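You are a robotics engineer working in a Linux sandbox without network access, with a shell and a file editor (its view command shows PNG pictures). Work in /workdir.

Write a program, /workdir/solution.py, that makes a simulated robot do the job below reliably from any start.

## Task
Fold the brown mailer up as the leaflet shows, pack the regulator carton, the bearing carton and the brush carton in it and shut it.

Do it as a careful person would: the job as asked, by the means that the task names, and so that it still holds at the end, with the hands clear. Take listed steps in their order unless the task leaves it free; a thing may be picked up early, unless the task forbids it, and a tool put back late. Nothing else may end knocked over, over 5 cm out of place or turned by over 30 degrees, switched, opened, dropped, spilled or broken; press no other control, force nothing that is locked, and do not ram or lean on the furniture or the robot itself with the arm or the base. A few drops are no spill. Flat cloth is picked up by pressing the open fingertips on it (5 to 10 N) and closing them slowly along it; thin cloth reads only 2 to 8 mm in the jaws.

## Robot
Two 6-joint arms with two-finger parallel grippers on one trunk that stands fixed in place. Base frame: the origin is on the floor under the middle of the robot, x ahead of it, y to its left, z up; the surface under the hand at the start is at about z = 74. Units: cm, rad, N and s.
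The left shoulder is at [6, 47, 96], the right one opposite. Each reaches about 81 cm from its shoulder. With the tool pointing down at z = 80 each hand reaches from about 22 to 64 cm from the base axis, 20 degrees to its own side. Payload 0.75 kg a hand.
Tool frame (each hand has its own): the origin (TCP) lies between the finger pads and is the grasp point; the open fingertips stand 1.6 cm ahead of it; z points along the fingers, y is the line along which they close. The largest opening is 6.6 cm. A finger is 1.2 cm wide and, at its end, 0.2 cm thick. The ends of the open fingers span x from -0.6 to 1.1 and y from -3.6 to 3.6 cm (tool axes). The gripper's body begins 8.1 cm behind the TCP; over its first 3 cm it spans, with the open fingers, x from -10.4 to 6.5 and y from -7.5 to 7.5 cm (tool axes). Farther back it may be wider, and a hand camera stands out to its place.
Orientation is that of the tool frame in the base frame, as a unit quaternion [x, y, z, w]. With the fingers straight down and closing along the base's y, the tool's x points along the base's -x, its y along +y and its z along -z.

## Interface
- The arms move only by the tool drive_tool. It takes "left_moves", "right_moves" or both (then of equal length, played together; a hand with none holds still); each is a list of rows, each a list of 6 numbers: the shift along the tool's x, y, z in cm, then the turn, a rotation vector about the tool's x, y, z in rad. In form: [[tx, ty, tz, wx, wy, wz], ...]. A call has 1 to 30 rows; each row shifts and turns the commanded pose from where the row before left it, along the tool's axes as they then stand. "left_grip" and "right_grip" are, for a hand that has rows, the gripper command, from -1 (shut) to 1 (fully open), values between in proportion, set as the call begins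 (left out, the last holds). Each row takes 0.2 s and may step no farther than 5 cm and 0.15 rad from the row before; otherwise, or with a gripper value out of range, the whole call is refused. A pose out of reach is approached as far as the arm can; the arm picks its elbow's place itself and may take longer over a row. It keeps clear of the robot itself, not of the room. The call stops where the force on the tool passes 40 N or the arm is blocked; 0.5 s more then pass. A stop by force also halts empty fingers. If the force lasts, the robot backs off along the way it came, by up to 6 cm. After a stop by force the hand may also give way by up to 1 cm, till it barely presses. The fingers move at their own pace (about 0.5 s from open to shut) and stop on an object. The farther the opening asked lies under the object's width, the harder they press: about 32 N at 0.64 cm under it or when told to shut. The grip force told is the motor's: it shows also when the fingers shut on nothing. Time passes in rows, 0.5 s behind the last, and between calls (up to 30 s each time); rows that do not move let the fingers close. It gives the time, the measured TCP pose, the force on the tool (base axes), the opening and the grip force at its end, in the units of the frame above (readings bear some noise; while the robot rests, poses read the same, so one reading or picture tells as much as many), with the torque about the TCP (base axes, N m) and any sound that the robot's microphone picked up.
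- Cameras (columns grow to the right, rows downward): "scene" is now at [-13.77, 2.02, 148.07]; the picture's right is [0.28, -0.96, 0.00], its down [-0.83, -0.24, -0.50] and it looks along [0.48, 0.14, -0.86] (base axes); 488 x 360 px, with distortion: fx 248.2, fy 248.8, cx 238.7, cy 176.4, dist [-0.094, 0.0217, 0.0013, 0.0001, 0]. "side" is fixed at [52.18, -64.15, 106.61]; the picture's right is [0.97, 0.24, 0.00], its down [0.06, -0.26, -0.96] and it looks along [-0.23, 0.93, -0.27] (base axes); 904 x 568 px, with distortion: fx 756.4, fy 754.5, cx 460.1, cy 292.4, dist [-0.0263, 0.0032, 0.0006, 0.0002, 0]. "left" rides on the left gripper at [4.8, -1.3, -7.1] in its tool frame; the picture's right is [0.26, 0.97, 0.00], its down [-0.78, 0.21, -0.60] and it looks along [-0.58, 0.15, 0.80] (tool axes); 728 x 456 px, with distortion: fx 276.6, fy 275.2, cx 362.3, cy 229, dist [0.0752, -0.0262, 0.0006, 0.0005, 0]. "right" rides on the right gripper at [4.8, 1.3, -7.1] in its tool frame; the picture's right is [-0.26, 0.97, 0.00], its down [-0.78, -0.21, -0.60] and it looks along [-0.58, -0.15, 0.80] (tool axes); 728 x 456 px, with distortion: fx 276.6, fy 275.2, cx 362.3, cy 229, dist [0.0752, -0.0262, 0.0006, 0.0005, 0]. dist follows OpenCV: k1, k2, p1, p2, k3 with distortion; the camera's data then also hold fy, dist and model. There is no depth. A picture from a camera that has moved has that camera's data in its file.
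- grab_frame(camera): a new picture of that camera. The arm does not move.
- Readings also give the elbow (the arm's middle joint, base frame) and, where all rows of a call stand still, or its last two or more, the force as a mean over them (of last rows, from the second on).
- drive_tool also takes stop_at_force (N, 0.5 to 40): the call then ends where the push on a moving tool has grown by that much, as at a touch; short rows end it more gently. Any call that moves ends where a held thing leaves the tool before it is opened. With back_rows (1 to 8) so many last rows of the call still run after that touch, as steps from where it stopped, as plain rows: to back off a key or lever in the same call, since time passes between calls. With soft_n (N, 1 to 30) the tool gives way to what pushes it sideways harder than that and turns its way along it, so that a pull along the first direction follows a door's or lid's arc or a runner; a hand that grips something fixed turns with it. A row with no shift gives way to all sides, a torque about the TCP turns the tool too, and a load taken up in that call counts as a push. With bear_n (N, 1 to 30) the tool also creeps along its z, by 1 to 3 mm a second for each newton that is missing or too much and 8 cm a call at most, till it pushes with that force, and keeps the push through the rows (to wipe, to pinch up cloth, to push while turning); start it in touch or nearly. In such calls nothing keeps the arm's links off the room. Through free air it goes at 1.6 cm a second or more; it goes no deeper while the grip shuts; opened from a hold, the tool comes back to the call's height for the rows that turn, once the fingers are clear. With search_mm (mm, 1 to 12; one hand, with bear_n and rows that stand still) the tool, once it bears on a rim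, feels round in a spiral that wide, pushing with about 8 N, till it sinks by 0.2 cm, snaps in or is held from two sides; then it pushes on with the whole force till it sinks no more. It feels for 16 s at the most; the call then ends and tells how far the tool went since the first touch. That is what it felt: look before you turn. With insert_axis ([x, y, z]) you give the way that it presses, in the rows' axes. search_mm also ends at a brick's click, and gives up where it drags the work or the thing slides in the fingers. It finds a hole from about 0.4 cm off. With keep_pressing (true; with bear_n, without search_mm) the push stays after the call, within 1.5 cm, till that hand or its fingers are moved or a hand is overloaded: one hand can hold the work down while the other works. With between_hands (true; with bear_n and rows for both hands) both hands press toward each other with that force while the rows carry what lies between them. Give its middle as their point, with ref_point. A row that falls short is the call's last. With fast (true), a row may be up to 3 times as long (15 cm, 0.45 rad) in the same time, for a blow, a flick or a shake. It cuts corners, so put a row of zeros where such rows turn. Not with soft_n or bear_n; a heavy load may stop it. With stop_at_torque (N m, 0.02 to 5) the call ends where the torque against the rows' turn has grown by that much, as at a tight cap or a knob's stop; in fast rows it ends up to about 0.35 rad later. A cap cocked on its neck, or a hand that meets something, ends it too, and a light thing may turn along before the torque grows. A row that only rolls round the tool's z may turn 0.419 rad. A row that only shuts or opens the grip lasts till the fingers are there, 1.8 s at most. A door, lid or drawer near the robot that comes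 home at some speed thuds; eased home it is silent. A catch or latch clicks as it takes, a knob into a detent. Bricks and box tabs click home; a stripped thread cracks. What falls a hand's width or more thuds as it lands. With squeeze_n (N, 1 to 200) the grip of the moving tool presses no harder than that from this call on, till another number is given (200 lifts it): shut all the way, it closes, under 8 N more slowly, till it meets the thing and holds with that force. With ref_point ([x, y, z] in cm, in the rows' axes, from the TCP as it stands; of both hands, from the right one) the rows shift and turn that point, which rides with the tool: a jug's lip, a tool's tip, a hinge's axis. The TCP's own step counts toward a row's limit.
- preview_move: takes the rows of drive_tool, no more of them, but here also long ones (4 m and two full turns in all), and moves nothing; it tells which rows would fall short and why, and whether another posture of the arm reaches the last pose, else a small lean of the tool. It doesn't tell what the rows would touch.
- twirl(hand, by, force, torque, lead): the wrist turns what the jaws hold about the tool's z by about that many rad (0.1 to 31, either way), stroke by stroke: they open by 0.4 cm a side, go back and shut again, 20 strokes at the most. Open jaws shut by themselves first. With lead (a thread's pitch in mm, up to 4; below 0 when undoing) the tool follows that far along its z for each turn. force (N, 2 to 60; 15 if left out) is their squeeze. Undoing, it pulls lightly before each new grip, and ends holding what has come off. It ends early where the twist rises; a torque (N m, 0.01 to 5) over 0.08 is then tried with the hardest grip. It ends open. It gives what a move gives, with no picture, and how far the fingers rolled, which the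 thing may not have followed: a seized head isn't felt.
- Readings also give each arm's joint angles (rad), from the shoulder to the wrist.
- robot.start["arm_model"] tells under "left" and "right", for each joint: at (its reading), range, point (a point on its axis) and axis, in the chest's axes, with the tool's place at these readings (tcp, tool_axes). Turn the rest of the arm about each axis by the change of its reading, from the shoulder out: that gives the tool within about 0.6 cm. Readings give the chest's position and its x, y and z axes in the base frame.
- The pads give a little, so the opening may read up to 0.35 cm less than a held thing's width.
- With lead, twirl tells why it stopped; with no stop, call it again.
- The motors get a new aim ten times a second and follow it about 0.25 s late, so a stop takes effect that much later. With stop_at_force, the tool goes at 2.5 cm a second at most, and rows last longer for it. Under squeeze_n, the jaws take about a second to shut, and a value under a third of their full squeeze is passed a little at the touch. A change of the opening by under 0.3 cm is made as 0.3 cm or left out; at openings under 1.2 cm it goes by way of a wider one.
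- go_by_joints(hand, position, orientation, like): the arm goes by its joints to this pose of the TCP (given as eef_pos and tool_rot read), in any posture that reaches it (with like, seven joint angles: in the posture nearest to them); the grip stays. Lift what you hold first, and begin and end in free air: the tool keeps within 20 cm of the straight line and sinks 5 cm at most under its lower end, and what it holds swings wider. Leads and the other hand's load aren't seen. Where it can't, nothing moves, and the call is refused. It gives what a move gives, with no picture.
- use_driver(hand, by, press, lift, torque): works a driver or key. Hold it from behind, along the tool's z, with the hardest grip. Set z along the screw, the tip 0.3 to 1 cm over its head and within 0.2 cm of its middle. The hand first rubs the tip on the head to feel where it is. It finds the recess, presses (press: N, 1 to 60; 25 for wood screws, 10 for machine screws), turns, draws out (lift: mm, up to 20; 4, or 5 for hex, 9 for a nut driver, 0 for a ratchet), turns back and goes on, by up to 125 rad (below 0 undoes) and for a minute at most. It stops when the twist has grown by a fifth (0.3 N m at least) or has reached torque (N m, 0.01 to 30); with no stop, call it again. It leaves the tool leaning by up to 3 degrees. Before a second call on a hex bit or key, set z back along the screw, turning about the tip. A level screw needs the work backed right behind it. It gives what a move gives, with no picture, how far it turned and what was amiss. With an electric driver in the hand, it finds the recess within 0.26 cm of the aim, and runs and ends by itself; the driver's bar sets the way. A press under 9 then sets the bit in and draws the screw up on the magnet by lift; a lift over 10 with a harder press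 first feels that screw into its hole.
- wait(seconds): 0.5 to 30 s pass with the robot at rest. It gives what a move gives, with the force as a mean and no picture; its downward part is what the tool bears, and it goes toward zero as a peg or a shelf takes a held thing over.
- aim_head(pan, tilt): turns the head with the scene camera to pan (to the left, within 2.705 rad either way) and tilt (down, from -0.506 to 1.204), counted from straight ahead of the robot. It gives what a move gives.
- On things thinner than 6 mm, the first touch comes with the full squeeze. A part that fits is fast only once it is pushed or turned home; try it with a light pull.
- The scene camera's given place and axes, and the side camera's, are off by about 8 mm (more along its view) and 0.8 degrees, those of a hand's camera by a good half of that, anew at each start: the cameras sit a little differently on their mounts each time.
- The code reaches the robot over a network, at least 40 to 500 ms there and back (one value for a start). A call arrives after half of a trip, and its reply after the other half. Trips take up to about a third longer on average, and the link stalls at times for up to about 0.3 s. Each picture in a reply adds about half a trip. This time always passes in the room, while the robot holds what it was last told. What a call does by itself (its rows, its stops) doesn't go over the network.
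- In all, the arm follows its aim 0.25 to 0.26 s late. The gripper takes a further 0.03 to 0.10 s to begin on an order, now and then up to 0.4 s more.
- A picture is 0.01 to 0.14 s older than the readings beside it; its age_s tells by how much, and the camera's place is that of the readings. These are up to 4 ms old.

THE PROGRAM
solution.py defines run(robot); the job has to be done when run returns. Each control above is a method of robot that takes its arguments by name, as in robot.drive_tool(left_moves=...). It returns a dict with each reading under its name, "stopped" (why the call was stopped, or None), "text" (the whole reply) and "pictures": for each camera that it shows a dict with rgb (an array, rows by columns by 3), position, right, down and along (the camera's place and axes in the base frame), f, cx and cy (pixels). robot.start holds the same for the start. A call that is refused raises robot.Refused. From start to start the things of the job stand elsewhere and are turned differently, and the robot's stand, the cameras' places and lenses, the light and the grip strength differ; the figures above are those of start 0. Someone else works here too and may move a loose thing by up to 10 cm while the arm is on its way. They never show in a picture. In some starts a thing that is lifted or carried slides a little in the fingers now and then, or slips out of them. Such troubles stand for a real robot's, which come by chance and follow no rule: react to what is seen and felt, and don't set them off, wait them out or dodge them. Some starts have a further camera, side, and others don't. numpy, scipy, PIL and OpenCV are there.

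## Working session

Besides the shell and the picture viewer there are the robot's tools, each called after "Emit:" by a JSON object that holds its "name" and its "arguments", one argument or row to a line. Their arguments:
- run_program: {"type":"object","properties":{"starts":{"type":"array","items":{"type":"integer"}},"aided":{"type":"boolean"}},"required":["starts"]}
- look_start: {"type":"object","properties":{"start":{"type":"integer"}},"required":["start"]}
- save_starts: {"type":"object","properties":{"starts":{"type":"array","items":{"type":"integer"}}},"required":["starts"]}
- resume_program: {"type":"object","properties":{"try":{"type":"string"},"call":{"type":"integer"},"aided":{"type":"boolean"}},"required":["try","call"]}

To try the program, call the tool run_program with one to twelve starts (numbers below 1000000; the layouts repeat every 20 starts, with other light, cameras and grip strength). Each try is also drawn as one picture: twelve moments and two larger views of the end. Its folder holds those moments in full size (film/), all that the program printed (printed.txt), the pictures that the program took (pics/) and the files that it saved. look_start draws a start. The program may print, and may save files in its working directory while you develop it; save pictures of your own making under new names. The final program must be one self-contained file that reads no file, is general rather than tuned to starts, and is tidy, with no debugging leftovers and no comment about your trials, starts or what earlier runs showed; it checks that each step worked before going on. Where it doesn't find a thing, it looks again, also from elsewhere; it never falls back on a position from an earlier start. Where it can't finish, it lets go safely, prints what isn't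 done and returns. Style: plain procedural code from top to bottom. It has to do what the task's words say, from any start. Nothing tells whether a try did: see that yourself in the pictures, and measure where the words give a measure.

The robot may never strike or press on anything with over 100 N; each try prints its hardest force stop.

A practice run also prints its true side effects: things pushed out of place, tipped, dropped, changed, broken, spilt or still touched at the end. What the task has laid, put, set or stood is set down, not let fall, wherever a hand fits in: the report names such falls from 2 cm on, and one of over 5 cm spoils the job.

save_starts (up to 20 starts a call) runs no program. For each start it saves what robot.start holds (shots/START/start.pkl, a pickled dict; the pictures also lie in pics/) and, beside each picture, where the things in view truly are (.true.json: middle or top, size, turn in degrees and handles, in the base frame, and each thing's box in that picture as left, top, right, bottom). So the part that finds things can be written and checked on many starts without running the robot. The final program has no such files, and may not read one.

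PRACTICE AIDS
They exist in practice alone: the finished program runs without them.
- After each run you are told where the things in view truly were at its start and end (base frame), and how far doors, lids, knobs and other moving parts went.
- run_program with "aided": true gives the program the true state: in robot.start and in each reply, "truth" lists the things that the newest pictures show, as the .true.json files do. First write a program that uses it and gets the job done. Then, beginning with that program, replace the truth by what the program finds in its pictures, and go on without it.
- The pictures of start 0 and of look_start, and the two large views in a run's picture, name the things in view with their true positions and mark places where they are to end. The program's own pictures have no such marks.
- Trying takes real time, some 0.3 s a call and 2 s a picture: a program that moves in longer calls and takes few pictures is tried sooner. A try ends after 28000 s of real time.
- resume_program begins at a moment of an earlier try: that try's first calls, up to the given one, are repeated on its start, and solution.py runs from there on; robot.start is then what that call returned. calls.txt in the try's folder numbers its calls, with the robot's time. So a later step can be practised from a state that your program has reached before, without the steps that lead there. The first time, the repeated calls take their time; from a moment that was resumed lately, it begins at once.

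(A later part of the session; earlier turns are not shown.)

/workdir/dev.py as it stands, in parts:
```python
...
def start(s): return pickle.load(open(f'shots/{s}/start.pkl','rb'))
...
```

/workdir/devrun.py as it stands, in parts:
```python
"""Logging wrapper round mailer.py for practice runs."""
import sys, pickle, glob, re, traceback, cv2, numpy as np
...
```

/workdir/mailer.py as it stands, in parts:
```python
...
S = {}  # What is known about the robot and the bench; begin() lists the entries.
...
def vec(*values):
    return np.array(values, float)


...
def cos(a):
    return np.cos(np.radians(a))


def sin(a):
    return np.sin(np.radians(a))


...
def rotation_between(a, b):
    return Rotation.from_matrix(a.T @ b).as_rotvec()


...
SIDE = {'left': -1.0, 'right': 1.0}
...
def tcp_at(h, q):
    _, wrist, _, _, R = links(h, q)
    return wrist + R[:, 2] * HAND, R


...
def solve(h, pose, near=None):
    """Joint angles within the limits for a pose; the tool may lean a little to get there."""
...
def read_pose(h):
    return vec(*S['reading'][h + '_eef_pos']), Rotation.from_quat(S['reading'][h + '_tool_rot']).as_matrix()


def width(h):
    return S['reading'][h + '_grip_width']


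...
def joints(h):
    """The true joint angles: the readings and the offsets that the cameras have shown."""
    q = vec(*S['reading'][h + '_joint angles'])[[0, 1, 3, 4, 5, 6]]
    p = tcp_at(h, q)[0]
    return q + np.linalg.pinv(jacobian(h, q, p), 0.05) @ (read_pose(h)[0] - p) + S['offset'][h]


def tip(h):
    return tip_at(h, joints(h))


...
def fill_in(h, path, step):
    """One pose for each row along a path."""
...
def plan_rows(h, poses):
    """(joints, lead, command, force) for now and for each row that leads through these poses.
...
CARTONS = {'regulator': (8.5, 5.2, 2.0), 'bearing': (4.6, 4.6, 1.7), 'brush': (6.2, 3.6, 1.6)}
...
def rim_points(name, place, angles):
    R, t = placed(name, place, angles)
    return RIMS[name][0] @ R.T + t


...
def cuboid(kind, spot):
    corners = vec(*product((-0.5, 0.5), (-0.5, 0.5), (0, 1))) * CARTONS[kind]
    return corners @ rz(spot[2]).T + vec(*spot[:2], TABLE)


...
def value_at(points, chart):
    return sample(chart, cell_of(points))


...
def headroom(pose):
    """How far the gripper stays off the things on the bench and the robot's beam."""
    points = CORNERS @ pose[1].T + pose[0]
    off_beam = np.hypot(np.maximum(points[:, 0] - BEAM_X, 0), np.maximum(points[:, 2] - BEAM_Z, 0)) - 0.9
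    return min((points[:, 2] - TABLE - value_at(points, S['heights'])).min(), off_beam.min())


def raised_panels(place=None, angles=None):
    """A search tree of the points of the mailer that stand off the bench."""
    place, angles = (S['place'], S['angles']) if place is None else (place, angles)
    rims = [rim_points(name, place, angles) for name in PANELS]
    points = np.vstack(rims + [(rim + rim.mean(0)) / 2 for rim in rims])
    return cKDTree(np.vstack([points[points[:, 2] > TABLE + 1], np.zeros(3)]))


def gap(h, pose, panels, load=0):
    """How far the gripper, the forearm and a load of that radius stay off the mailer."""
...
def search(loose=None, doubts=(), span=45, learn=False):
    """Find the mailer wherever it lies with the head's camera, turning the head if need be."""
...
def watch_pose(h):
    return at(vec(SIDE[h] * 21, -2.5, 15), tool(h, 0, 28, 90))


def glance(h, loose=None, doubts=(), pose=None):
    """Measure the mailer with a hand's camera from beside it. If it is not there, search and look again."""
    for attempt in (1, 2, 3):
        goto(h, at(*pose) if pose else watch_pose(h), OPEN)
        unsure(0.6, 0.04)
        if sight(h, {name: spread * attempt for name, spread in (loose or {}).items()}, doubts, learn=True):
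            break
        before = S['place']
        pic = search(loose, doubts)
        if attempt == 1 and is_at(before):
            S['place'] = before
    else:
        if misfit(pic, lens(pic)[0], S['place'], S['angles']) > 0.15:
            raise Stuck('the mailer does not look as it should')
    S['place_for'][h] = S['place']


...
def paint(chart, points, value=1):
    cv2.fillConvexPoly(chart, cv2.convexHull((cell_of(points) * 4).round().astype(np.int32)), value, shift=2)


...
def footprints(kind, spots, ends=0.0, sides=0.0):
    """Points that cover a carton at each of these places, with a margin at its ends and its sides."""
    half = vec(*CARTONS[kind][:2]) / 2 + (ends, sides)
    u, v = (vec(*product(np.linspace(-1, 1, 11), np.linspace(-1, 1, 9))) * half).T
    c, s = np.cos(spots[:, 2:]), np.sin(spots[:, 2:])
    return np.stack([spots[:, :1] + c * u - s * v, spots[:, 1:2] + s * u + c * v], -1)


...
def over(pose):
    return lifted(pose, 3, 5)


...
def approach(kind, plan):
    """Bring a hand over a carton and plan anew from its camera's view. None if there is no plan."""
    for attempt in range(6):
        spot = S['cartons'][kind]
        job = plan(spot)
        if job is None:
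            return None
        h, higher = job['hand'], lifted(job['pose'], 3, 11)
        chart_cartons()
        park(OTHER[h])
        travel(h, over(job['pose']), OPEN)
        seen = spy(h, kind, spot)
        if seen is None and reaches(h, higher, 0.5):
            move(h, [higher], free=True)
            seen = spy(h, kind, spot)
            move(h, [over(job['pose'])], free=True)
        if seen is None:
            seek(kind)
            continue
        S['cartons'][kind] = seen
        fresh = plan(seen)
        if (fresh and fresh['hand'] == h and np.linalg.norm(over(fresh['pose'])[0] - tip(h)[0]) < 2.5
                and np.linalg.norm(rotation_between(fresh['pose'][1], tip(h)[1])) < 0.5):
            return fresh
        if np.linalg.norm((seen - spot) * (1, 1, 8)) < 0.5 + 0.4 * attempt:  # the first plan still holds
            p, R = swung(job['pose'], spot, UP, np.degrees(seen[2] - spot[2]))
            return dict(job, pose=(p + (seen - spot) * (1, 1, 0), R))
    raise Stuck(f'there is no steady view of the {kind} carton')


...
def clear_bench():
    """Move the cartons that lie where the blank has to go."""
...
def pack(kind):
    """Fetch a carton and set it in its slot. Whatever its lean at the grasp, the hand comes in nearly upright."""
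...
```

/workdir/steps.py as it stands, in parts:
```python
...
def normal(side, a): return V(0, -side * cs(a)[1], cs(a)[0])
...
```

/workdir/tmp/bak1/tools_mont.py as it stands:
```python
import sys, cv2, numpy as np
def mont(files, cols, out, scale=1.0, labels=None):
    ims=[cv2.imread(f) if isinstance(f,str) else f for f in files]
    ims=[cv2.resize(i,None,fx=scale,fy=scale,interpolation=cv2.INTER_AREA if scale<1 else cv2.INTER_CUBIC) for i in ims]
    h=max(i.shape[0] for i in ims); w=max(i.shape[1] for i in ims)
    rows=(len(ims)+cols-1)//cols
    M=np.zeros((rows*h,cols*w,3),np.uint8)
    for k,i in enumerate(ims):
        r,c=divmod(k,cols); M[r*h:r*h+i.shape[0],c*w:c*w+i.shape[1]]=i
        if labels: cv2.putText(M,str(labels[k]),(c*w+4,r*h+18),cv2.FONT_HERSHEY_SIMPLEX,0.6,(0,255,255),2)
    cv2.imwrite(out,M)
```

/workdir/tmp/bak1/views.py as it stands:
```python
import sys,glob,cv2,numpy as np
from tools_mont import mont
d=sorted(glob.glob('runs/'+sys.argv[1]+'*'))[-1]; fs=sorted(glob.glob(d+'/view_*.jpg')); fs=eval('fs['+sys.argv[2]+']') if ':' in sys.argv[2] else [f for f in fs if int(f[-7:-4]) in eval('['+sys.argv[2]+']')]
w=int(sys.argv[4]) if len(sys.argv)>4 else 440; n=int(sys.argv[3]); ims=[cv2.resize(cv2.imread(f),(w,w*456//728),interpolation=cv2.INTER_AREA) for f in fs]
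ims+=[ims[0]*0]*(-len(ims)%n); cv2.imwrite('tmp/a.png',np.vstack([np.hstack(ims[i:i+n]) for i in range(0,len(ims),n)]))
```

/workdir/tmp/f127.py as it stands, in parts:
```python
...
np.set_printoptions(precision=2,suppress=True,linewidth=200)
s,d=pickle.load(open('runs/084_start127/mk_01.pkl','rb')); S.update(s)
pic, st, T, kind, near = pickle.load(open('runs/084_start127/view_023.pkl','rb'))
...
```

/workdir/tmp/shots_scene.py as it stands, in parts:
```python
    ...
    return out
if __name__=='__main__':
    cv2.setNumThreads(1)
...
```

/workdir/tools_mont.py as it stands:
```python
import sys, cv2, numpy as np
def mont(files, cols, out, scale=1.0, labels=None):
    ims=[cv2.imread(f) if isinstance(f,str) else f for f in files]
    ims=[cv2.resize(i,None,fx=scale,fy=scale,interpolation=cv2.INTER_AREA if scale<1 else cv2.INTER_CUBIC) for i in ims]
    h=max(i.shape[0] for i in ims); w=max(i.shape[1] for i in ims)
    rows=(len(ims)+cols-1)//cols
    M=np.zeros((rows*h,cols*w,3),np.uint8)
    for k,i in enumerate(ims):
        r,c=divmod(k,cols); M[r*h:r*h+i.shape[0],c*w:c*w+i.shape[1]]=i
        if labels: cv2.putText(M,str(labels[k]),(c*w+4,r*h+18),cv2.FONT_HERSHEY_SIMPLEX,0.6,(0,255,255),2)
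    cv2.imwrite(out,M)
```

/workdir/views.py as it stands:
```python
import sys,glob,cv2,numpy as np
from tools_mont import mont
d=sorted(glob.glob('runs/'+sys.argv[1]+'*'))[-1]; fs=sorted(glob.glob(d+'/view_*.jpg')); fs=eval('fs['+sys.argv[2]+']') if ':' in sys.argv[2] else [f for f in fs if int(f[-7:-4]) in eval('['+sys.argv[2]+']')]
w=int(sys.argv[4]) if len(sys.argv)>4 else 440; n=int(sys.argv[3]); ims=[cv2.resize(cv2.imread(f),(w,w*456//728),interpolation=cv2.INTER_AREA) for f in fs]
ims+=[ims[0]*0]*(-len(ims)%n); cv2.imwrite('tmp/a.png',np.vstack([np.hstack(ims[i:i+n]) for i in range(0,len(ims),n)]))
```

```bash
cd /workdir && sed -n 364,376p runs/084_start128/log.txt | cut -c1-170; echo; sed -n 372,388p runs/084_start135/log.txt | cut -c1-170; echo; sed -n 430,444p runs/084_start125/log.txt | cut -c1-170; grep -h "rake:" runs/084_*/log.txt | cut -c1-150
```

```text
MARK 12 bring the tray to the packing place | call 350 t 800.2 @33.6,1.6,74.1 -90/0 bw=89 rfe=90 fw=90 lbe=90 rbe=90 tf=10 low=90 row=90 lwt=80 liw=100 lfe=90 rwt=80 riw=
351 travel:821 l [-31. -3.4 22.2] e [0. 0. 0.2] F [0 1 -2] w 6.59 
352 travel:821 r [24.2 13.4 8.8] e [0. 0.2 0.2] F [3 -4 0] w 6.59 
 view 46 approach:1078 right regulator 0.89 [44.89 -23.06 -157.09] true ([44.7, -23.1, 75.0], -157.0)
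 pick regulator hand=right lean=0 mount=-1 tilt=0 None
354 lower_onto:1104 r [24.4 13.3 4.1] e [0.2 0.2 -0.] F [-1 2 2] w 6.59 reg[45.8, -15.9, 75.0]-158/0 
355 lower_onto:1104 r [24.3 13.3 2.7] e [0.1 0.2 0.1] F [-1 1 1] w 6.59 
 view 47 lower_onto:1105 right regulator 0.53 [46.08 -15.91 202.21] true ([45.8, -15.9, 75.0], -158.0)
357 pick:1122 r [24.3 12.8 8.3] e [0. -0.3 -0.3] F [1 0 -3] w 6.59 
PICK FAILED
358 travel:821 r [16.9 14.2 9.] e [-0.3 -0.1 0.3] F [3 -4 0] w 6.59 
 view 48 approach:1078 right regulator 0.88 [46.04 -15.81 202.11] true ([45.8, -15.9, 75.0], -158.0)
 pick regulator hand=right lean=0 mount=-1 tilt=0 None

355 travel:821 r [30.3 6.1 8.7] e [-0. 0.1 0.1] F [1 -3 1] w 6.59 
 view 50 approach:1078 right bearing 0.77 [40.09 -29.44 322.79] true ([40.4, -29.4, 74.8], -38.0)
 pick bearing hand=right lean=0 mount=-1 tilt=0 None
357 lower_onto:1104 r [30.7 6.1 4.2] e [0.1 0. 0.] F [0 0 2] w 6.59 bea[44.3, -34.5, 74.8]-37/0 
358 lower_onto:1104 r [30.6 6.2 2.6] e [0. 0.1 -0.1] F [0 1 2] w 6.59 bea[44.8, -35.3, 74.8]-36/0 
 view 51 lower_onto:1105 right bearing -1.0 False true ([44.8, -35.3, 74.8], -36.0)
360 lower_onto:1109 r [30.7 6. 1.6] e [0.1 -0.1 0.] F [0 1 2] w 6.59 
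361 lower_onto:1109 r [30.6 6.1 0.8] e [0. 0. 0.1] F [0 0 0] w 6.59 
362 pick:1117 r [30.6 5.9 0.7] e [0. -0.2 -0.1] F [-1 0 0] w 0.21 
363 pick:1122 r [30.6 6. 8.5] e [-0. -0.1 -0.1] F [0 -1 -3] w 6.59 
PICK FAILED
364 travel:821 r [30.6 6.1 8.6] e [0. 0. -0.] F [1 0 -3] w 6.59 
 view 52 approach:1078 right bearing 0.21 [30.51 -40.57 310.51] true ([44.8, -35.3, 74.8], -36.0)
366 approach:1080 r [30.8 6. 14.6] e [0.2 -0.1 -0.1] F [-1 0 -3] w 6.59 
 view 53 approach:1081 right bearing -1.0 False true ([44.8, -35.3, 74.8], -36.0)
368 approach:1082 r [30.6 6.3 8.8] e [-0. 0.2 0.1] F [-1 1 2] w 6.59 
369 travel:821 r [34.2 -3.9 22.] e [-0.1 -0.2 0.] F [-2 3 -1] w 6.59 

 view 57 glance:870 left wrong=1.4 [36.26 1.96 -87.02] lid=0.9 err [0.26 0.46 1.98] 
MARK 15 pack the brush carton | call 418 t 927.2 @36.0,1.5,74.1 -89/0 bw=89 lbe=90 rbe=90 rfe=90 tf=10 low=90 riw=99 lwt=80 liw=100 row=90 rwt=80 lfe=90 fw=90 
419 travel:821 r [20.8 -2.1 15.2] e [-0.2 0.4 0.2] F [2 -2 1] w 6.6 
420 glance:868 r [20.8 -2. 15.3] e [-0.2 0.5 0.3] F [0 1 0] w 6.6 
 view 58 glance:870 right REJECTED wrong=2.7 [36.26 1.96 -87.02] lid=0.9 tuck=15.0 err [0.26 0.46 1.98] 
 find_mailer search:851 1.05 [36. 1.5 -90.02]
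 view 59 search:856 scene wrong=0.8 [35.92 1.65 -89.67] lid=3.2 tuck=8.6 err [-0.08 0.15 -0.67] 
423 glance:868 r [20.8 -2.4 14.9] e [-0.2 0.1 -0.1] F [-1 1 1] w 6.6 
 view 60 glance:870 right REJECTED wrong=2.8 [36.26 1.96 -87.02] lid=3.2 tuck=8.6 err [0.26 0.46 1.98] 
 find_mailer search:851 1.06 [36. 1.5 -90.02]
 view 61 search:856 scene wrong=0.7 [35.93 1.67 -89.72] lid=3.6 tuck=7.6 err [-0.07 0.17 -0.72] 
426 glance:868 r [21.2 -2.8 14.8] e [0.2 -0.3 -0.2] F [-2 4 -2] w 6.6 
 view 62 glance:870 right wrong=2.9 [35.97 1.17 -89.1] lid=3.6 tuck=7.6 err [-0.03 -0.33 -0.1] 
428 travel:821 l [-21.1 -2.3 15.] e [-0.1 0.2 -0.] F [-2 -3 0] w 6.6 
429 glance:868 l [-21. -2.3 15.] e [0. 0.2 0.] F [-1 -2 0] w 6.6 
410 rake:1156 l [-0.7 26.7 1.4] e [0. -0. 0.1] F [-2 -1 9] w 0.0 
411 rake:1157 l [-5.8 20.6 1.2] e [0. 0. 0.] F [6 7 6] w 0.0 bru[51.7, 10.1, 74.8]-146/0 
412 rake:1159 l [-6.4 19.9 3.] e [-0.6 -0.7 -1.2] F [1 2 -2] w 0.0 bru[51.3, 10.4, 74.8]-145/0 
413 rake:1160 l [-7.2 18.8 9.5] e [-0. 0. -0.1] F [3 4 -2] w 6.61 
 view 56 rake:1161 left brush 0.75 [51.07 10.43 214.97] true ([51.3, 10.4, 74.8], -145.0)
414 rake:1156 l [-2.2 31.3 2.1] e [0.1 0.1 0.2] F [-3 -3 9] w 0.0 
415 rake:1157 l [-5.8 23.9 1.9] e [-0.4 0.3 -0.] F [5 7 3] w 0.0 bru[54.8, 9.0, 74.8]-119/0 
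416 rake:1159 l [-6. 23.6 4.] e [-0.3 -0.3 -0.9] F [3 4 -2] w 0.0 
417 rake:1160 l [-6.9 20.8 9.5] e [0. -0.2 -0.2] F [4 4 -2] w 6.59 
 view 58 rake:1161 left brush 0.74 [54.56 8.98 241.12] true ([54.6, 9.1, 74.8], -119.0)
414 rake:1156 r [7.3 30.1 1.7] e [-0. 0.1 0.2] F [2 -2 10] w 0.0 
415 rake:1157 r [13.2 24.4 1.4] e [-0.4 -0.4 -0.] F [-5 7 4] w 0.0 bru[55.5, -14.1, 74.8]-43/0 
416 rake:1159 r [13.4 23.9 3.3] e [0.3 -0.5 -1.2] F [-3 5 -2] w 0.0 
417 rake:1160 r [15.6 22.5 9.2] e [0.2 -0.2 -0.4] F [-2 5 -2] w 6.55 
 view 56 rake:1161 right brush 0.74 [55.31 -14.23 319.3] true ([55.1, -14.4, 74.8], -41.0)
332 rake:1156 r [14.1 35.5 2.] e [-0.1 -0. -0.1] F [2 -5 8] w 0.0 
333 rake:1157 r [19.4 29.6 1.7] e [-0.3 -0.1 -0.] F [-5 6 3] w 0.0 reg[60.0, -20.5, 75.0]-49/0 
334 rake:1159 r [19.6 29.2 3.9] e [0.2 -0.4 -0.8] F [-2 5 -3] w 0.0 
335 rake:1160 r [21.8 27.1 9.3] e [0.2 -0.2 -0.3] F [-3 5 -3] w 6.61 
 view 44 rake:1161 right regulator 0.42 [59.83 -20.48 311.1] true ([59.9, -20.6, 75.0], -49.0)
```

```bash
cd /workdir && awk '/MARK 9 /{f=1} /MARK 10 /{f=0} f' runs/084_start121/log.txt | grep -E "iron|roll_side|right_back|view" | cut -c1-190; python views.py 084_start125 "58,60,62" 3 600
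```

```text
 view 40 glance:870 right wrong=1.8 [37.81 7.03 -89.65] back=65.5 lid=2.0 tuck=15.0 right_inner=18.4 err [-0.89 -0.47 1.35] 
282 right_back:1753 r [23.9 4. 22.1] e [-0.1 0. 0.1] F [-1 4 0] w 0.0 
283 right_back:1754 r [14.8 18.8 16.3] e [-0.2 0.1 0.4] F [2 -5 1] w 0.0 
284 right_back:1755 r [5. 8.9 19.5] e [0. -0.2 -0.9] F [-3 5 -2] w 0.0 bw=82 
285 right_back:1756 r [5. 6.8 19.7] e [-0. 0.1 -0.9] F [-4 5 -4] w 0.0 bw=87 
286 right_back:1757 r [15.1 13.2 18.5] e [0.1 -0. -0.7] F [-3 6 -3] w 0.0 
287 right_back:1758 r [24.1 1.9 22.2] e [0.1 -0.1 0.2] F [-2 4 -1] w 0.0 
 view 41 glance:870 right wrong=6.3 [37.73 7.12 -91.01] back=85.1 right_outer=30.4 right_top=2.0 right_inner=21.8 err [-0.87 -0.18 0.99] 
290 iron:1775 r [21.1 -0.8 14.] e [-0.1 -0. 0.2] F [0 0 1] w 0.0 
291 iron:1776 r [6.8 -0.2 10.7] e [-0. 0.6 0.2] F [3 -2 3] w 0.0 rfe=89 riw=57 rwt=8 row=80 rbe=88 
292 iron:1778 r [6.2 -1.1 9.1] e [-0. -0.3 -0.4] F [2 -1 5] w 0.0 riw=67 rwt=12 row=90 rbe=90 
293 iron:1778 r [5.8 -1.1 8.3] e [-0.3 -0.3 -0.6] F [0 5 29] w 0.0 riw=32 rwt=86 row=88 bw=83 
294 iron:1778 r [5.6 -1.1 7.6] e [-0.1 -0.4 -0.3] F [-1 2 22] w 0.0 
295 iron:1778 r [5.5 -1.1 7.2] e [-0.1 -0.4 -0.2] F [-1 0 19] w 0.0 
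296 iron:1780 r [21.1 -1. 14.5] e [0. -0.3 -0.2] F [-2 3 -2] w 0.0 rfe=85 riw=36 rwt=48 
297 roll_side:1792 r [24. -2.9 17.] e [0. 0.1 0.] F [0 1 -2] w 0.0 
298 roll_side:1793 r [21. -2.2 12.2] e [-0.1 0.3 0.1] F [2 -2 0] w 6.6 
299 roll_side:1794 r [12.4 -2.6 7.8] e [0.2 -0.1 0.] F [4 -2 0] w 6.6 rwt=53 row=53 rbe=81 
300 roll_side:1795 r [6.7 -2.4 5.7] e [-0. 0.2 0.1] F [4 -3 2] w 6.6 rfe=88 riw=45 rwt=64 row=79 rbe=101 
301 roll_side:1797 r [6.3 -2.3 5.4] e [-0.1 0.2 0.2] F [4 -3 2] w 5.71 riw=52 rwt=61 row=83 rbe=95 
302 roll_side:1797 r [6.4 -2.4 3.5] e [-0.2 0.1 0.1] F [5 -3 1] w 4.8 riw=61 rwt=74 row=87 rbe=89 
303 roll_side:1797 r [6.8 -2.5 2.4] e [-0.2 0. 0.2] F [5 -2 2] w 4.03 riw=64 rwt=85 
304 roll_side:1797 r [7.1 -2.5 1.8] e [-0.3 -0. 0.2] F [5 -3 2] w 3.02 riw=72 rwt=88 
305 roll_side:1803 r [8.1 -2.9 1.7] e [-0.3 -0.5 -0.8] F [-11 3 -8] w 0.82 @38.3,7.2,74.2 -93/0 riw=112 rwt=68 row=90 low=0 
306 roll_side:1804 r [8.2 -3.1 1.7] e [-0.2 -0.7 -0.7] F [-8 3 -7] w 0.82 @38.3,7.1,74.2 -94/0 
307 roll_side:1805 r [8.2 -3.1 1.7] e [-0.2 -0.7 -0.8] F [-12 4 -5] w 0.89 
308 roll_side:1808 r [8.2 -3.1 1.6] e [-0.2 -0.7 -0.3] F [0 -1 10] w 0.89 riw=108 rwt=72 
309 roll_side:1808 r [8.2 -3. 1.] e [-0.2 -0.6 -0.5] F [-3 -1 8] w 0.91 riw=104 rwt=76 
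310 roll_side:1808 r [8.2 -3. 0.6] e [-0.2 -0.5 -0.3] F [-3 0 9] w 0.96 
311 roll_side:1809 r [8.9 -2.5 1.4] e [0.5 -0.1 -0.8] F [0 0 -2] w 3.53 
312 roll_side:1810 r [8.5 -2.4 9.3] e [0.1 -0.2 -0.7] F [-7 3 0] w 3.53 
 view 42 glance:870 right wrong=2.9 [37.42 6.99 -93.44] back=82.6 right_outer=81.1 right_top=45.0 right_inner=45.0 err [-0.78 -0.11 0.56] 
315 right_back:1753 r [23.9 4. 22.3] e [-0.1 -0. 0.3] F [0 0 -3] w 0.0 
316 right_back:1754 r [15. 18.8 16.] e [0. 0. 0.1] F [2 -4 2] w 0.0 
317 right_back:1755 r [4.9 9. 19.4] e [-0.1 -0.1 -0.9] F [-4 4 -2] w 0.0 
318 right_back:1756 r [5. 6.2 19.8] e [0. 0.1 -0.9] F [-3 4 -3] w 0.0 bw=90 
319 right_back:1757 r [15.1 13.1 18.5] e [0.1 -0.1 -0.7] F [-1 3 -3] w 0.0 
320 right_back:1758 r [24. 2.1 22.2] e [0. 0.1 0.2] F [-2 3 -1] w 0.0 
 view 43 glance:870 right wrong=5.0 [37.5 6.88 -93.48] back=90.6 right_outer=88.8 right_top=45.0 right_inner=45.0 err [-0.7 -0.22 0.52] 
323 iron:1775 r [21. -0.7 14.] e [-0.2 0.1 0.2] F [0 1 1] w 0.0 
324 iron:1776 r [6.7 -0.6 10.6] e [-0.1 0.2 0.] F [2 -2 2] w 0.0 @38.2,7.1,74.2 -93/0 
325 iron:1778 r [6.2 -1.2 8.8] e [-0.1 -0.4 -0.7] F [3 -2 3] w 0.0 
326 iron:1778 r [6. -1.3 8.2] e [-0. -0.5 -0.6] F [14 -4 34] w 0.0 rfe=90 riw=96 rwt=84 heard: click, click
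327 iron:1778 r [5.8 -1.3 7.6] e [0.1 -0.5 -0.4] F [13 -7 30] w 0.0 riw=86 rwt=94 
328 iron:1778 r [5.7 -1.3 7.3] e [0.1 -0.5 -0.1] F [12 -7 28] w 0.0 
329 iron:1780 r [21.2 -1. 14.6] e [0.1 -0.3 -0.1] F [-1 1 -2] w 0.0 
```

View /workdir/tmp/a.png

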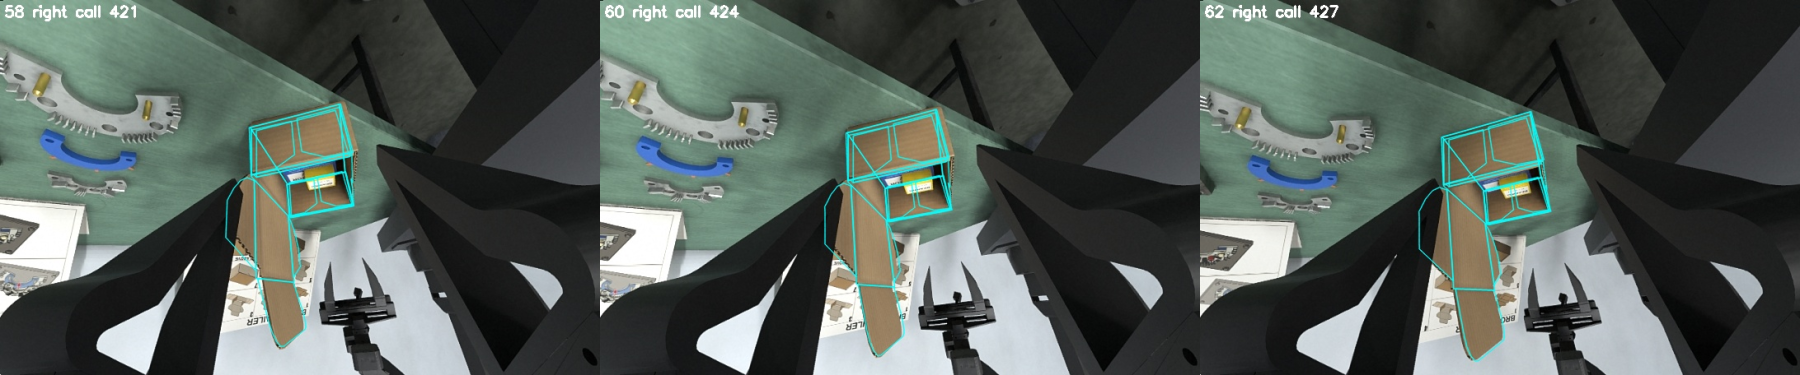

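```bash
cd /workdir && nproc && python - <<'EOF'
s = open('mailer.py').read()
def rep(a, b):
    global s
    assert s.count(a) == 1, (s.count(a), a)
    s = s.replace(a, b)
rep('''                and np.linalg.norm(rotation_between(fresh['pose'][1], tip(h)[1])) < 0.5):
''', '''                and abs(solve(h, over(fresh['pose'])) - S['aim'][h]).max() < 0.5):
''')
open('mailer.py', 'w').write(s)
EOF
cat > tmp/mc.py <<'EOF'
"""Monte Carlo of the carton planning: python tmp/mc.py seeds..."""
import sys, glob, pickle, traceback, time, numpy as np, cv2, re
sys.path.insert(0, '/workdir')
import mailer as M
from mailer import S, SIDE, vec, rz, Rotation, CARTONS
from multiprocessing import Pool
cv2.setNumThreads(1)
C = {}
def move(h, path, jaws=None, step=3.0, free=False, **o):
    plan = M.plan_rows(h, M.fill_in(h, path, step)); fn = sys._getframe(1).f_code.co_name
    if jaws is not None: C['w'][h] = jaws or (CARTONS[C['kind']][1] - 0.1 if fn == 'pick' else C['w'][h] if fn == 'put' else 0)
    S['aim'][h], S['lead'][h], S['command'][h], S['push'][h] = plan[-1]; q = S['aim'][h] - S['offset'][h]; p, R = M.tcp_at(h, q)
    S['reading'] = {**S['reading'], h + '_eef_pos': p, h + '_tool_rot': Rotation.from_matrix(R).as_quat(), h + '_joint angles': np.insert(q, 2, 0), h + '_grip_width': C['w'][h]}
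    if fn == 'travel':
        panels = M.raised_panels(); C['gap'] = min(C['gap'], min(M.gap(h, p, panels) for p in path)); C['head'] = min(C['head'], min(M.headroom(p) for p in path))
    return True
def find_carton(pic, kind, near):
    cam = pic; t = C['true'][kind]
    if near is not None and np.linalg.norm((near - t)[:2]) > 8: return -1, None
    return 1, t + C['bias'][cam] + C['rng'].normal(size=3) * ((0.3, 0.3, 0.06) if cam == 'scene' else (0.1, 0.1, 0.015))
lower_onto, pick, put, rake = M.lower_onto, M.pick, M.put, M.rake
def displace(kind):
    rng = C['rng']; H = S['things'].copy()
    for k, t in C['true'].items():
        if k != kind and k in S['cartons']: M.paint(H, M.cuboid(k, t), 2)
    for name in M.PANELS: M.paint(H, M.rim_points(name, S['place'], S['angles']), 2)
    for _ in range(50):
        a, r = rng.uniform(0, 6.28), rng.uniform(6, 10); new = C['true'][kind] + (r * np.cos(a), r * np.sin(a), 0)
        lane = np.linspace(C['true'][kind], new, 6)[1:]; F = M.footprints(kind, lane, 0.8, 0.8)
        if M.value_at(F, H).max() < 0.5 and M.value_at(F, S['inland']).min() > 1: C['true'][kind] = new; C['log'].append(f'moved {kind} to {new.round(1)}'); return
def lower(kind, job, *a):
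    C['n'] += 1
    if C['n'] == C['when']: displace(kind)
    ok = lower_onto(kind, job, *a); C['hit'] = ok and np.linalg.norm((S['cartons'][kind] - C['true'][kind])[:2]) < 2
    return C['hit']
def pick_(kind, job): C['kind'] = kind; C['log'].append(f"{kind[:3]}:{job['hand'][0]}{job['lean']}"); return pick(kind, job)
def put_(kind, h, pose, way, dip=0):
    job = sys._getframe(1).f_locals['job']
    if 'goal' in job: C['true'][kind] = job['goal'] + C['rng'].normal(size=3) * (0.3, 0.3, 0.03)
    return put(kind, h, pose, way, dip)
def rake_(kind):
    C['log'].append('rake ' + kind); plan = M.plan_rake; last = []
    M.plan_rake = lambda k, s: (last.append(plan(k, s)), last[-1])[1]; off = M.lift_off
    def lift(h, z):
        if C['hit']: C['true'][kind] = S['cartons'][kind] + C['rng'].normal(size=3) * (0.3, 0.3, 0.03)
        off(h, z)
    M.lift_off = lift
    try: rake(kind)
    finally: M.plan_rake, M.lift_off = plan, off
M.move, M.find_carton, M.shoot, M.lower_onto, M.pick, M.put, M.rake = move, find_carton, lambda c: c, lower, pick_, put_, rake_
M.search = lambda *a, **k: None; M.seen_in_tray = lambda *a: 9; M.sight = lambda *a, **k: True
def one(args):
    run, seed = args; rng = np.random.default_rng([seed, int(run.split('start')[1])]); t0 = time.time()
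    s, d = pickle.load(open(run + '/mk_01.pkl', 'rb')); S.clear(); S.update(s)
    C.update(rng=rng, w={h: 6.6 for h in SIDE}, gap=9, head=9, n=0, when=rng.integers(1, 7), log=[], bias={c: rng.normal(size=3) * (0.3, 0.3, 0.01) for c in ('left', 'right', 'scene')},
             true={k: vec(*d['T'][k + ' carton']['centre'][:2], np.radians(d['T'][k + ' carton']['yaw'])) for k in CARTONS})
    stage = 'clear'; err = ''
    try:
        M.clear_bench(); C['log'].append('|')
        S['place'] = S['packing'] + rng.normal(size=3) * (0.4, 0.4, 0.02); S['angles'] = {**dict.fromkeys(M.PANELS, 0), **M.TRAY, 'back': 88, 'lid': 3, 'tuck': 15}
        for h in SIDE: S['place_for'][h] = S['place']; S['aim'][h] = M.solve(h, M.watch_pose(h)); S['command'][h] = M.tcp_at(h, S['aim'][h] - S['offset'][h]); move(h, [M.watch_pose(h)])
        for stage in CARTONS: M.pack(stage)
    except Exception as e: err = f"FAILED {stage} {[(f.name, f.lineno) for f in traceback.extract_tb(e.__traceback__) if f.filename.endswith('mailer.py')]} {e!r} {({k: v.round(1).tolist() for k, v in C['true'].items()})}"
    return f"{run[5:]} {seed} gap {C['gap']:.1f} head {C['head']:.1f} {time.time() - t0:.0f}s {' '.join(C['log'])} {err}"
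if __name__ == '__main__':
    by = {}
    for f in sorted(glob.glob('runs/0[78]*/mk_01.pkl')): by[int(re.search(r'start(\d+)', f)[1]) % 20] = f[:-10]
    only = [a for a in sys.argv[1:] if ':' in a]
    jobs = [(by[int(a.split(':')[0])], int(a.split(':')[1])) for a in only] or [(r, int(s)) for s in sys.argv[1:] for r in by.values()]
    print(sorted(by))
    with Pool(2) as p:
        for line in p.imap_unordered(one, jobs): print(line, flush=True)
EOF
time OMP_NUM_THREADS=1 OPENBLAS_NUM_THREADS=1 python tmp/mc.py 0 | cut -c1-400
```

```text
2
[0, 1, 2, 3, 5, 6, 7, 8, 10, 11, 12, 13, 14, 15, 16, 17, 18, 19]
084_start120 0 gap 0.8 head 5.1 2s reg:r12 bea:l22 | reg:r12 bea:l12 moved bearing to [51.  12.3  2.8] bea:l0 rake brush bru:l0 
084_start121 0 gap 3.5 head 5.3 3s bea:r0 bru:l12 reg:l30 | reg:l30 bea:r0 bru:l12 
070_start3 0 gap 3.1 head 5.2 1s reg:r0 | reg:r0 bea:r30 bru:l38 moved brush to [60.   3.  -1.1] bru:l38 
084_start125 0 gap 1.8 head 5.9 3s reg:r0 bea:l0 | reg:r0 bea:l0 bru:l38 
070_start6 0 gap 3.0 head 5.9 4s reg:r0 bea:r22 bru:l22 moved brush to [60.9  1.9 -1.7] rake brush bru:l22 | reg:r0 bea:r22 bru:l22 
084_start128 0 gap 2.5 head 5.2 2s reg:r0 bea:l12 | reg:r0 bea:l12 moved bearing to [50.6 19.9  2.7] bea:l0 rake brush bru:l22 
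084_start130 0 gap 2.1 head 5.1 0s | reg:r0 bea:r12 bru:r0 moved brush to [ 46.4 -34.1   1.2] bru:r0 
084_start133 0 gap 2.1 head 5.1 0s | reg:r0 bea:r0 bru:r0 
084_start134 0 gap 3.5 head 5.1 1s reg:r0 | reg:r0 bea:l30 rake brush bru:r0 
071_start17 0 gap 2.2 head 6.9 2s reg:r0 moved regulator to [55.5 -2.8  0.5] bru:l22 | reg:r30 bea:l30 bru:l22 
084_start127 0 gap 2.1 head 5.8 2s reg:r0 bea:l30 | reg:r0 bea:l30 bru:l45 moved brush to [54.6  8.6 -0.2] bru:l22 
071_start18 0 gap 1.3 head 6.5 4s reg:r0 bea:l22 moved bearing to [56.1 -0.7 -1. ] bea:r30 bru:l12 | reg:r0 bea:r30 bru:l12 
073_start22 0 gap 0.9 head 6.3 3s reg:r0 bea:l38 | reg:r0 bea:l30 bru:r38 
084_start131 0 gap 3.0 head 5.1 2s reg:r0 bru:l12 | reg:r0 bea:r30 bru:l12 moved brush to [53.8 22.9 -3.2] bru:l0 
084_start135 0 gap 2.6 head 4.0 0s | reg:r0 bea:r0 bru:r0 moved brush to [ 45.7 -21.1   3.1] bru:r0 
084_start132 0 gap 5.6 head 6.2 2s bea:r0 reg:r30 | reg:r22 moved regulator to [46.2 -5.  -1.6] rake regulator FAILED regulator [('pack', 1246), ('rake', 1153)] Stuck('the regulator carton is out of reach') {'regulator': [46.2, -5.0, -1.6], 'bearing': [49.8, -19.6, -2.4], 'brush': [64.0, 12.6, 0.1]}
073_start36 0 gap 2.4 head 5.3 2s reg:r0 bea:l12 | reg:r0 bea:l12 moved bearing to [54.8 12.4  2.8] bea:l12 bru:r45 
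084_start139 0 gap 1.6 head 5.1 1s | rake regulator reg:r0 bea:r0 moved bearing to [ 46.5 -15.7   1.4] bea:r0 bru:r12 
real	0m17.794s
user	0m32.966s
sys	0m1.132s
```

```bash
cd /workdir && time OMP_NUM_THREADS=1 OPENBLAS_NUM_THREADS=1 python tmp/mc.py 1 2 3 4 5 6 7 8 9 10 > tmp/mc.txt; wc -l tmp/mc.txt; grep -c moved tmp/mc.txt; grep FAILED tmp/mc.txt | cut -c1-420; awk '{print $4}' tmp/mc.txt | sort -n | head -12 | tr '\n' ' '; grep -E "(lower_onto|approach|travel).*(reg|bea|bru)\[[^]]*, (74\.8|75\.0)\]" runs/0[678]*/log.txt | grep -E " w (6\.|5\.8|0\.0)" | sed -E 's/ e \[.* w / w /' | cut -c1-130
```

```text
181 tmp/mc.txt
123
070_start6 1 gap 3.2 head 6.0 3s reg:r0 bru:l22 bea:r22 | reg:r0 bea:r22 moved bearing to [60.6 -0.9 -1.6] rake bearing FAILED bearing [('pack', 1246), ('rake', 1153)] Stuck('the bearing carton is out of reach') {'regulator': [50.2, -21.9, 2.7], 'bearing': [60.6, -0.9, -1.6], 'brush': [57.8, 6.8, 2.4]}
084_start139 1 gap 2.9 head 9.0 0s | rake regulator moved regulator to [69.8 -9.7 -0.9] rake regulator FAILED regulator [('pack', 1246), ('rake', 1153)] Stuck('the regulator carton is out of reach') {'regulator': [69.8, -9.7, -0.9], 'bearing': [50.4, -21.6, 1.4], 'brush': [57.6, -10.2, -1.0]}
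084_start125 3 gap 1.8 head 5.6 3s reg:r0 bea:l0 | reg:r0 bea:l0 bru:l38 moved brush to [68.   6.1  0. ] rake brush FAILED brush [('pack', 1246), ('rake', 1153)] Stuck('the brush carton is out of reach') {'regulator': [51.5, -22.1, -2.8], 'bearing': [58.9, 23.8, 2.0], 'brush': [68.0, 6.1, 0.0]}
084_start127 5 gap 1.8 head 5.8 2s reg:r0 bea:l30 | reg:r0 bea:l30 moved bearing to [48.1 -1.8  2. ] rake bearing FAILED bearing [('pack', 1246), ('rake', 1153)] Stuck('the bearing carton is out of reach') {'regulator': [49.0, -20.7, -2.4], 'bearing': [48.1, -1.8, 2.0], 'brush': [61.4, 5.6, -0.2]}
084_start131 6 gap 2.9 head 5.1 2s reg:r0 bru:l12 | reg:r0 bea:r30 moved bearing to [66.8 -1.5  0.6] rake bearing FAILED bearing [('pack', 1246), ('rake', 1153)] Stuck('the bearing carton is out of reach') {'regulator': [45.2, -24.3, 2.8], 'bearing': [66.8, -1.5, 0.6], 'brush': [60.0, 16.0, -3.1]}
071_start18 7 gap 0.9 head 6.3 3s reg:r0 bea:l22 bru:l12 | reg:r0 bea:l30 moved bearing to [49.2 -4.2  2.3] rake bearing FAILED bearing [('pack', 1246), ('rake', 1153)] Stuck('the bearing carton is out of reach') {'regulator': [48.9, -22.4, -2.4], 'bearing': [49.2, -4.2, 2.3], 'brush': [59.9, 16.0, -3.1]}
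070_start3 8 gap 2.3 head 5.1 1s reg:r0 | reg:r0 bea:r30 bru:l38 moved brush to [72.6 15.9 -1.1] rake brush FAILED brush [('pack', 1246), ('rake', 1153)] Stuck('the brush carton is out of reach') {'regulator': [50.1, -17.1, -2.0], 'bearing': [55.8, -2.6, -2.4], 'brush': [72.6, 15.9, -1.1]}
073_start22 8 gap 2.5 head 5.6 3s reg:r0 bea:l38 | reg:r0 bea:l30 bru:r38 moved brush to [64.3  5.5 -1.9] rake brush FAILED brush [('pack', 1246), ('rake', 1153)] Stuck('the brush carton is out of reach') {'regulator': [52.9, -14.0, -1.2], 'bearing': [63.9, 10.0, 2.7], 'brush': [64.3, 5.5, -1.9]}
084_start131 8 gap 3.3 head 5.1 2s reg:r0 bru:l12 | reg:r0 bea:r30 moved bearing to [62.4  3.5  0.6] rake bearing FAILED bearing [('pack', 1246), ('rake', 1153)] Stuck('the bearing carton is out of reach') {'regulator': [44.7, -24.7, 2.8], 'bearing': [62.4, 3.5, 0.6], 'brush': [60.0, 16.0, -3.1]}
070_start6 9 gap 1.7 head 6.5 3s reg:r0 bru:l22 moved brush to [58.8  0.8 -1.7] bea:r22 | reg:r0 bea:r22 rake brush FAILED brush [('pack', 1246), ('rake', 1153)] Stuck('the brush carton is out of reach') {'regulator': [50.2, -22.4, 2.7], 'bearing': [53.5, -7.1, -1.5], 'brush': [58.8, 0.8, -1.7]}
084_start128 10 gap 2.3 head 5.2 2s reg:r0 bea:l12 | reg:r0 bea:l12 rake brush moved brush to [60.6 -0.4 -2.1] rake brush FAILED brush [('pack', 1246), ('rake', 1153)] Stuck('the brush carton is out of reach') {'regulator': [45.2, -22.8, -2.7], 'bearing': [59.6, 16.1, 2.7], 'brush': [60.6, -0.4, -2.1]}
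070_start6 10 gap 1.7 head 6.4 3s reg:r0 bru:l22 bea:r22 | reg:r0 bea:r22 bru:l30 moved brush to [65.9  6.9  2.4] rake brush FAILED brush [('pack', 1246), ('rake', 1153)] Stuck('the brush carton is out of reach') {'regulator': [50.1, -21.9, 2.7], 'bearing': [54.1, -6.1, -1.6], 'brush': [65.9, 6.9, 2.4]}
-1.2 -0.7 -0.6 -0.1 0.0 0.1 0.1 0.1 0.2 0.2 0.3 0.3 runs/065_start2/log.txt:367 travel:796 l [-9.1 25.7 7.6] w 6.59 bea[59.1, 12.8, 74.8]59/0 
runs/065_start2/log.txt:369 approach:1039 l [-10.9 22.3 11.8] w 6.59 bea[55.7, 15.2, 74.8]59/0 
runs/065_start2/log.txt:390 travel:796 l [-19. -2.8 5.3] w 0.0 bea[55.5, 15.6, 74.8]58/0 
runs/070_start21/log.txt:68 travel:804 l [28.8 1.2 8.] w 6.6 reg[57.9, 7.9, 75.0]-85/0 
runs/070_start5/log.txt:37 lower_onto:1071 r [31.1 -11.8 4.3] w 6.6 reg[44.4, -4.8, 75.0]65/0 
runs/070_start5/log.txt:38 lower_onto:1071 r [31.1 -11.9 2.7] w 6.6 reg[50.5, -1.9, 75.0]66/0 
runs/073_start20/log.txt:480 travel:816 l [-19.1 -3. 5.7] w 0.0 bru[51.0, 9.9, 74.8]-150/0 
runs/076_start101/log.txt:451 travel:818 l [-19.1 -3.2 5.] w 0.0 bru[35.7, 21.0, 74.8]-163/0 
runs/084_start127/log.txt:34 lower_onto:1104 r [18.2 -32.6 4.] w 6.59 reg[53.1, -2.7, 75.0]-120/0 
runs/084_start127/log.txt:35 lower_onto:1104 r [18.1 -32.5 2.6] w 6.59 reg[54.5, -0.6, 75.0]-120/0 
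runs/084_start128/log.txt:354 lower_onto:1104 r [24.4 13.3 4.1] w 6.59 reg[45.8, -15.9, 75.0]-158/0 
runs/084_start135/log.txt:357 lower_onto:1104 r [30.7 6.1 4.2] w 6.59 bea[44.3, -34.5, 74.8]-37/0 
runs/084_start135/log.txt:358 lower_onto:1104 r [30.6 6.2 2.6] w 6.59 bea[44.8, -35.3, 74.8]-36/0 
real	3m1.823s
user	5m47.250s
sys	0m11.093s
```

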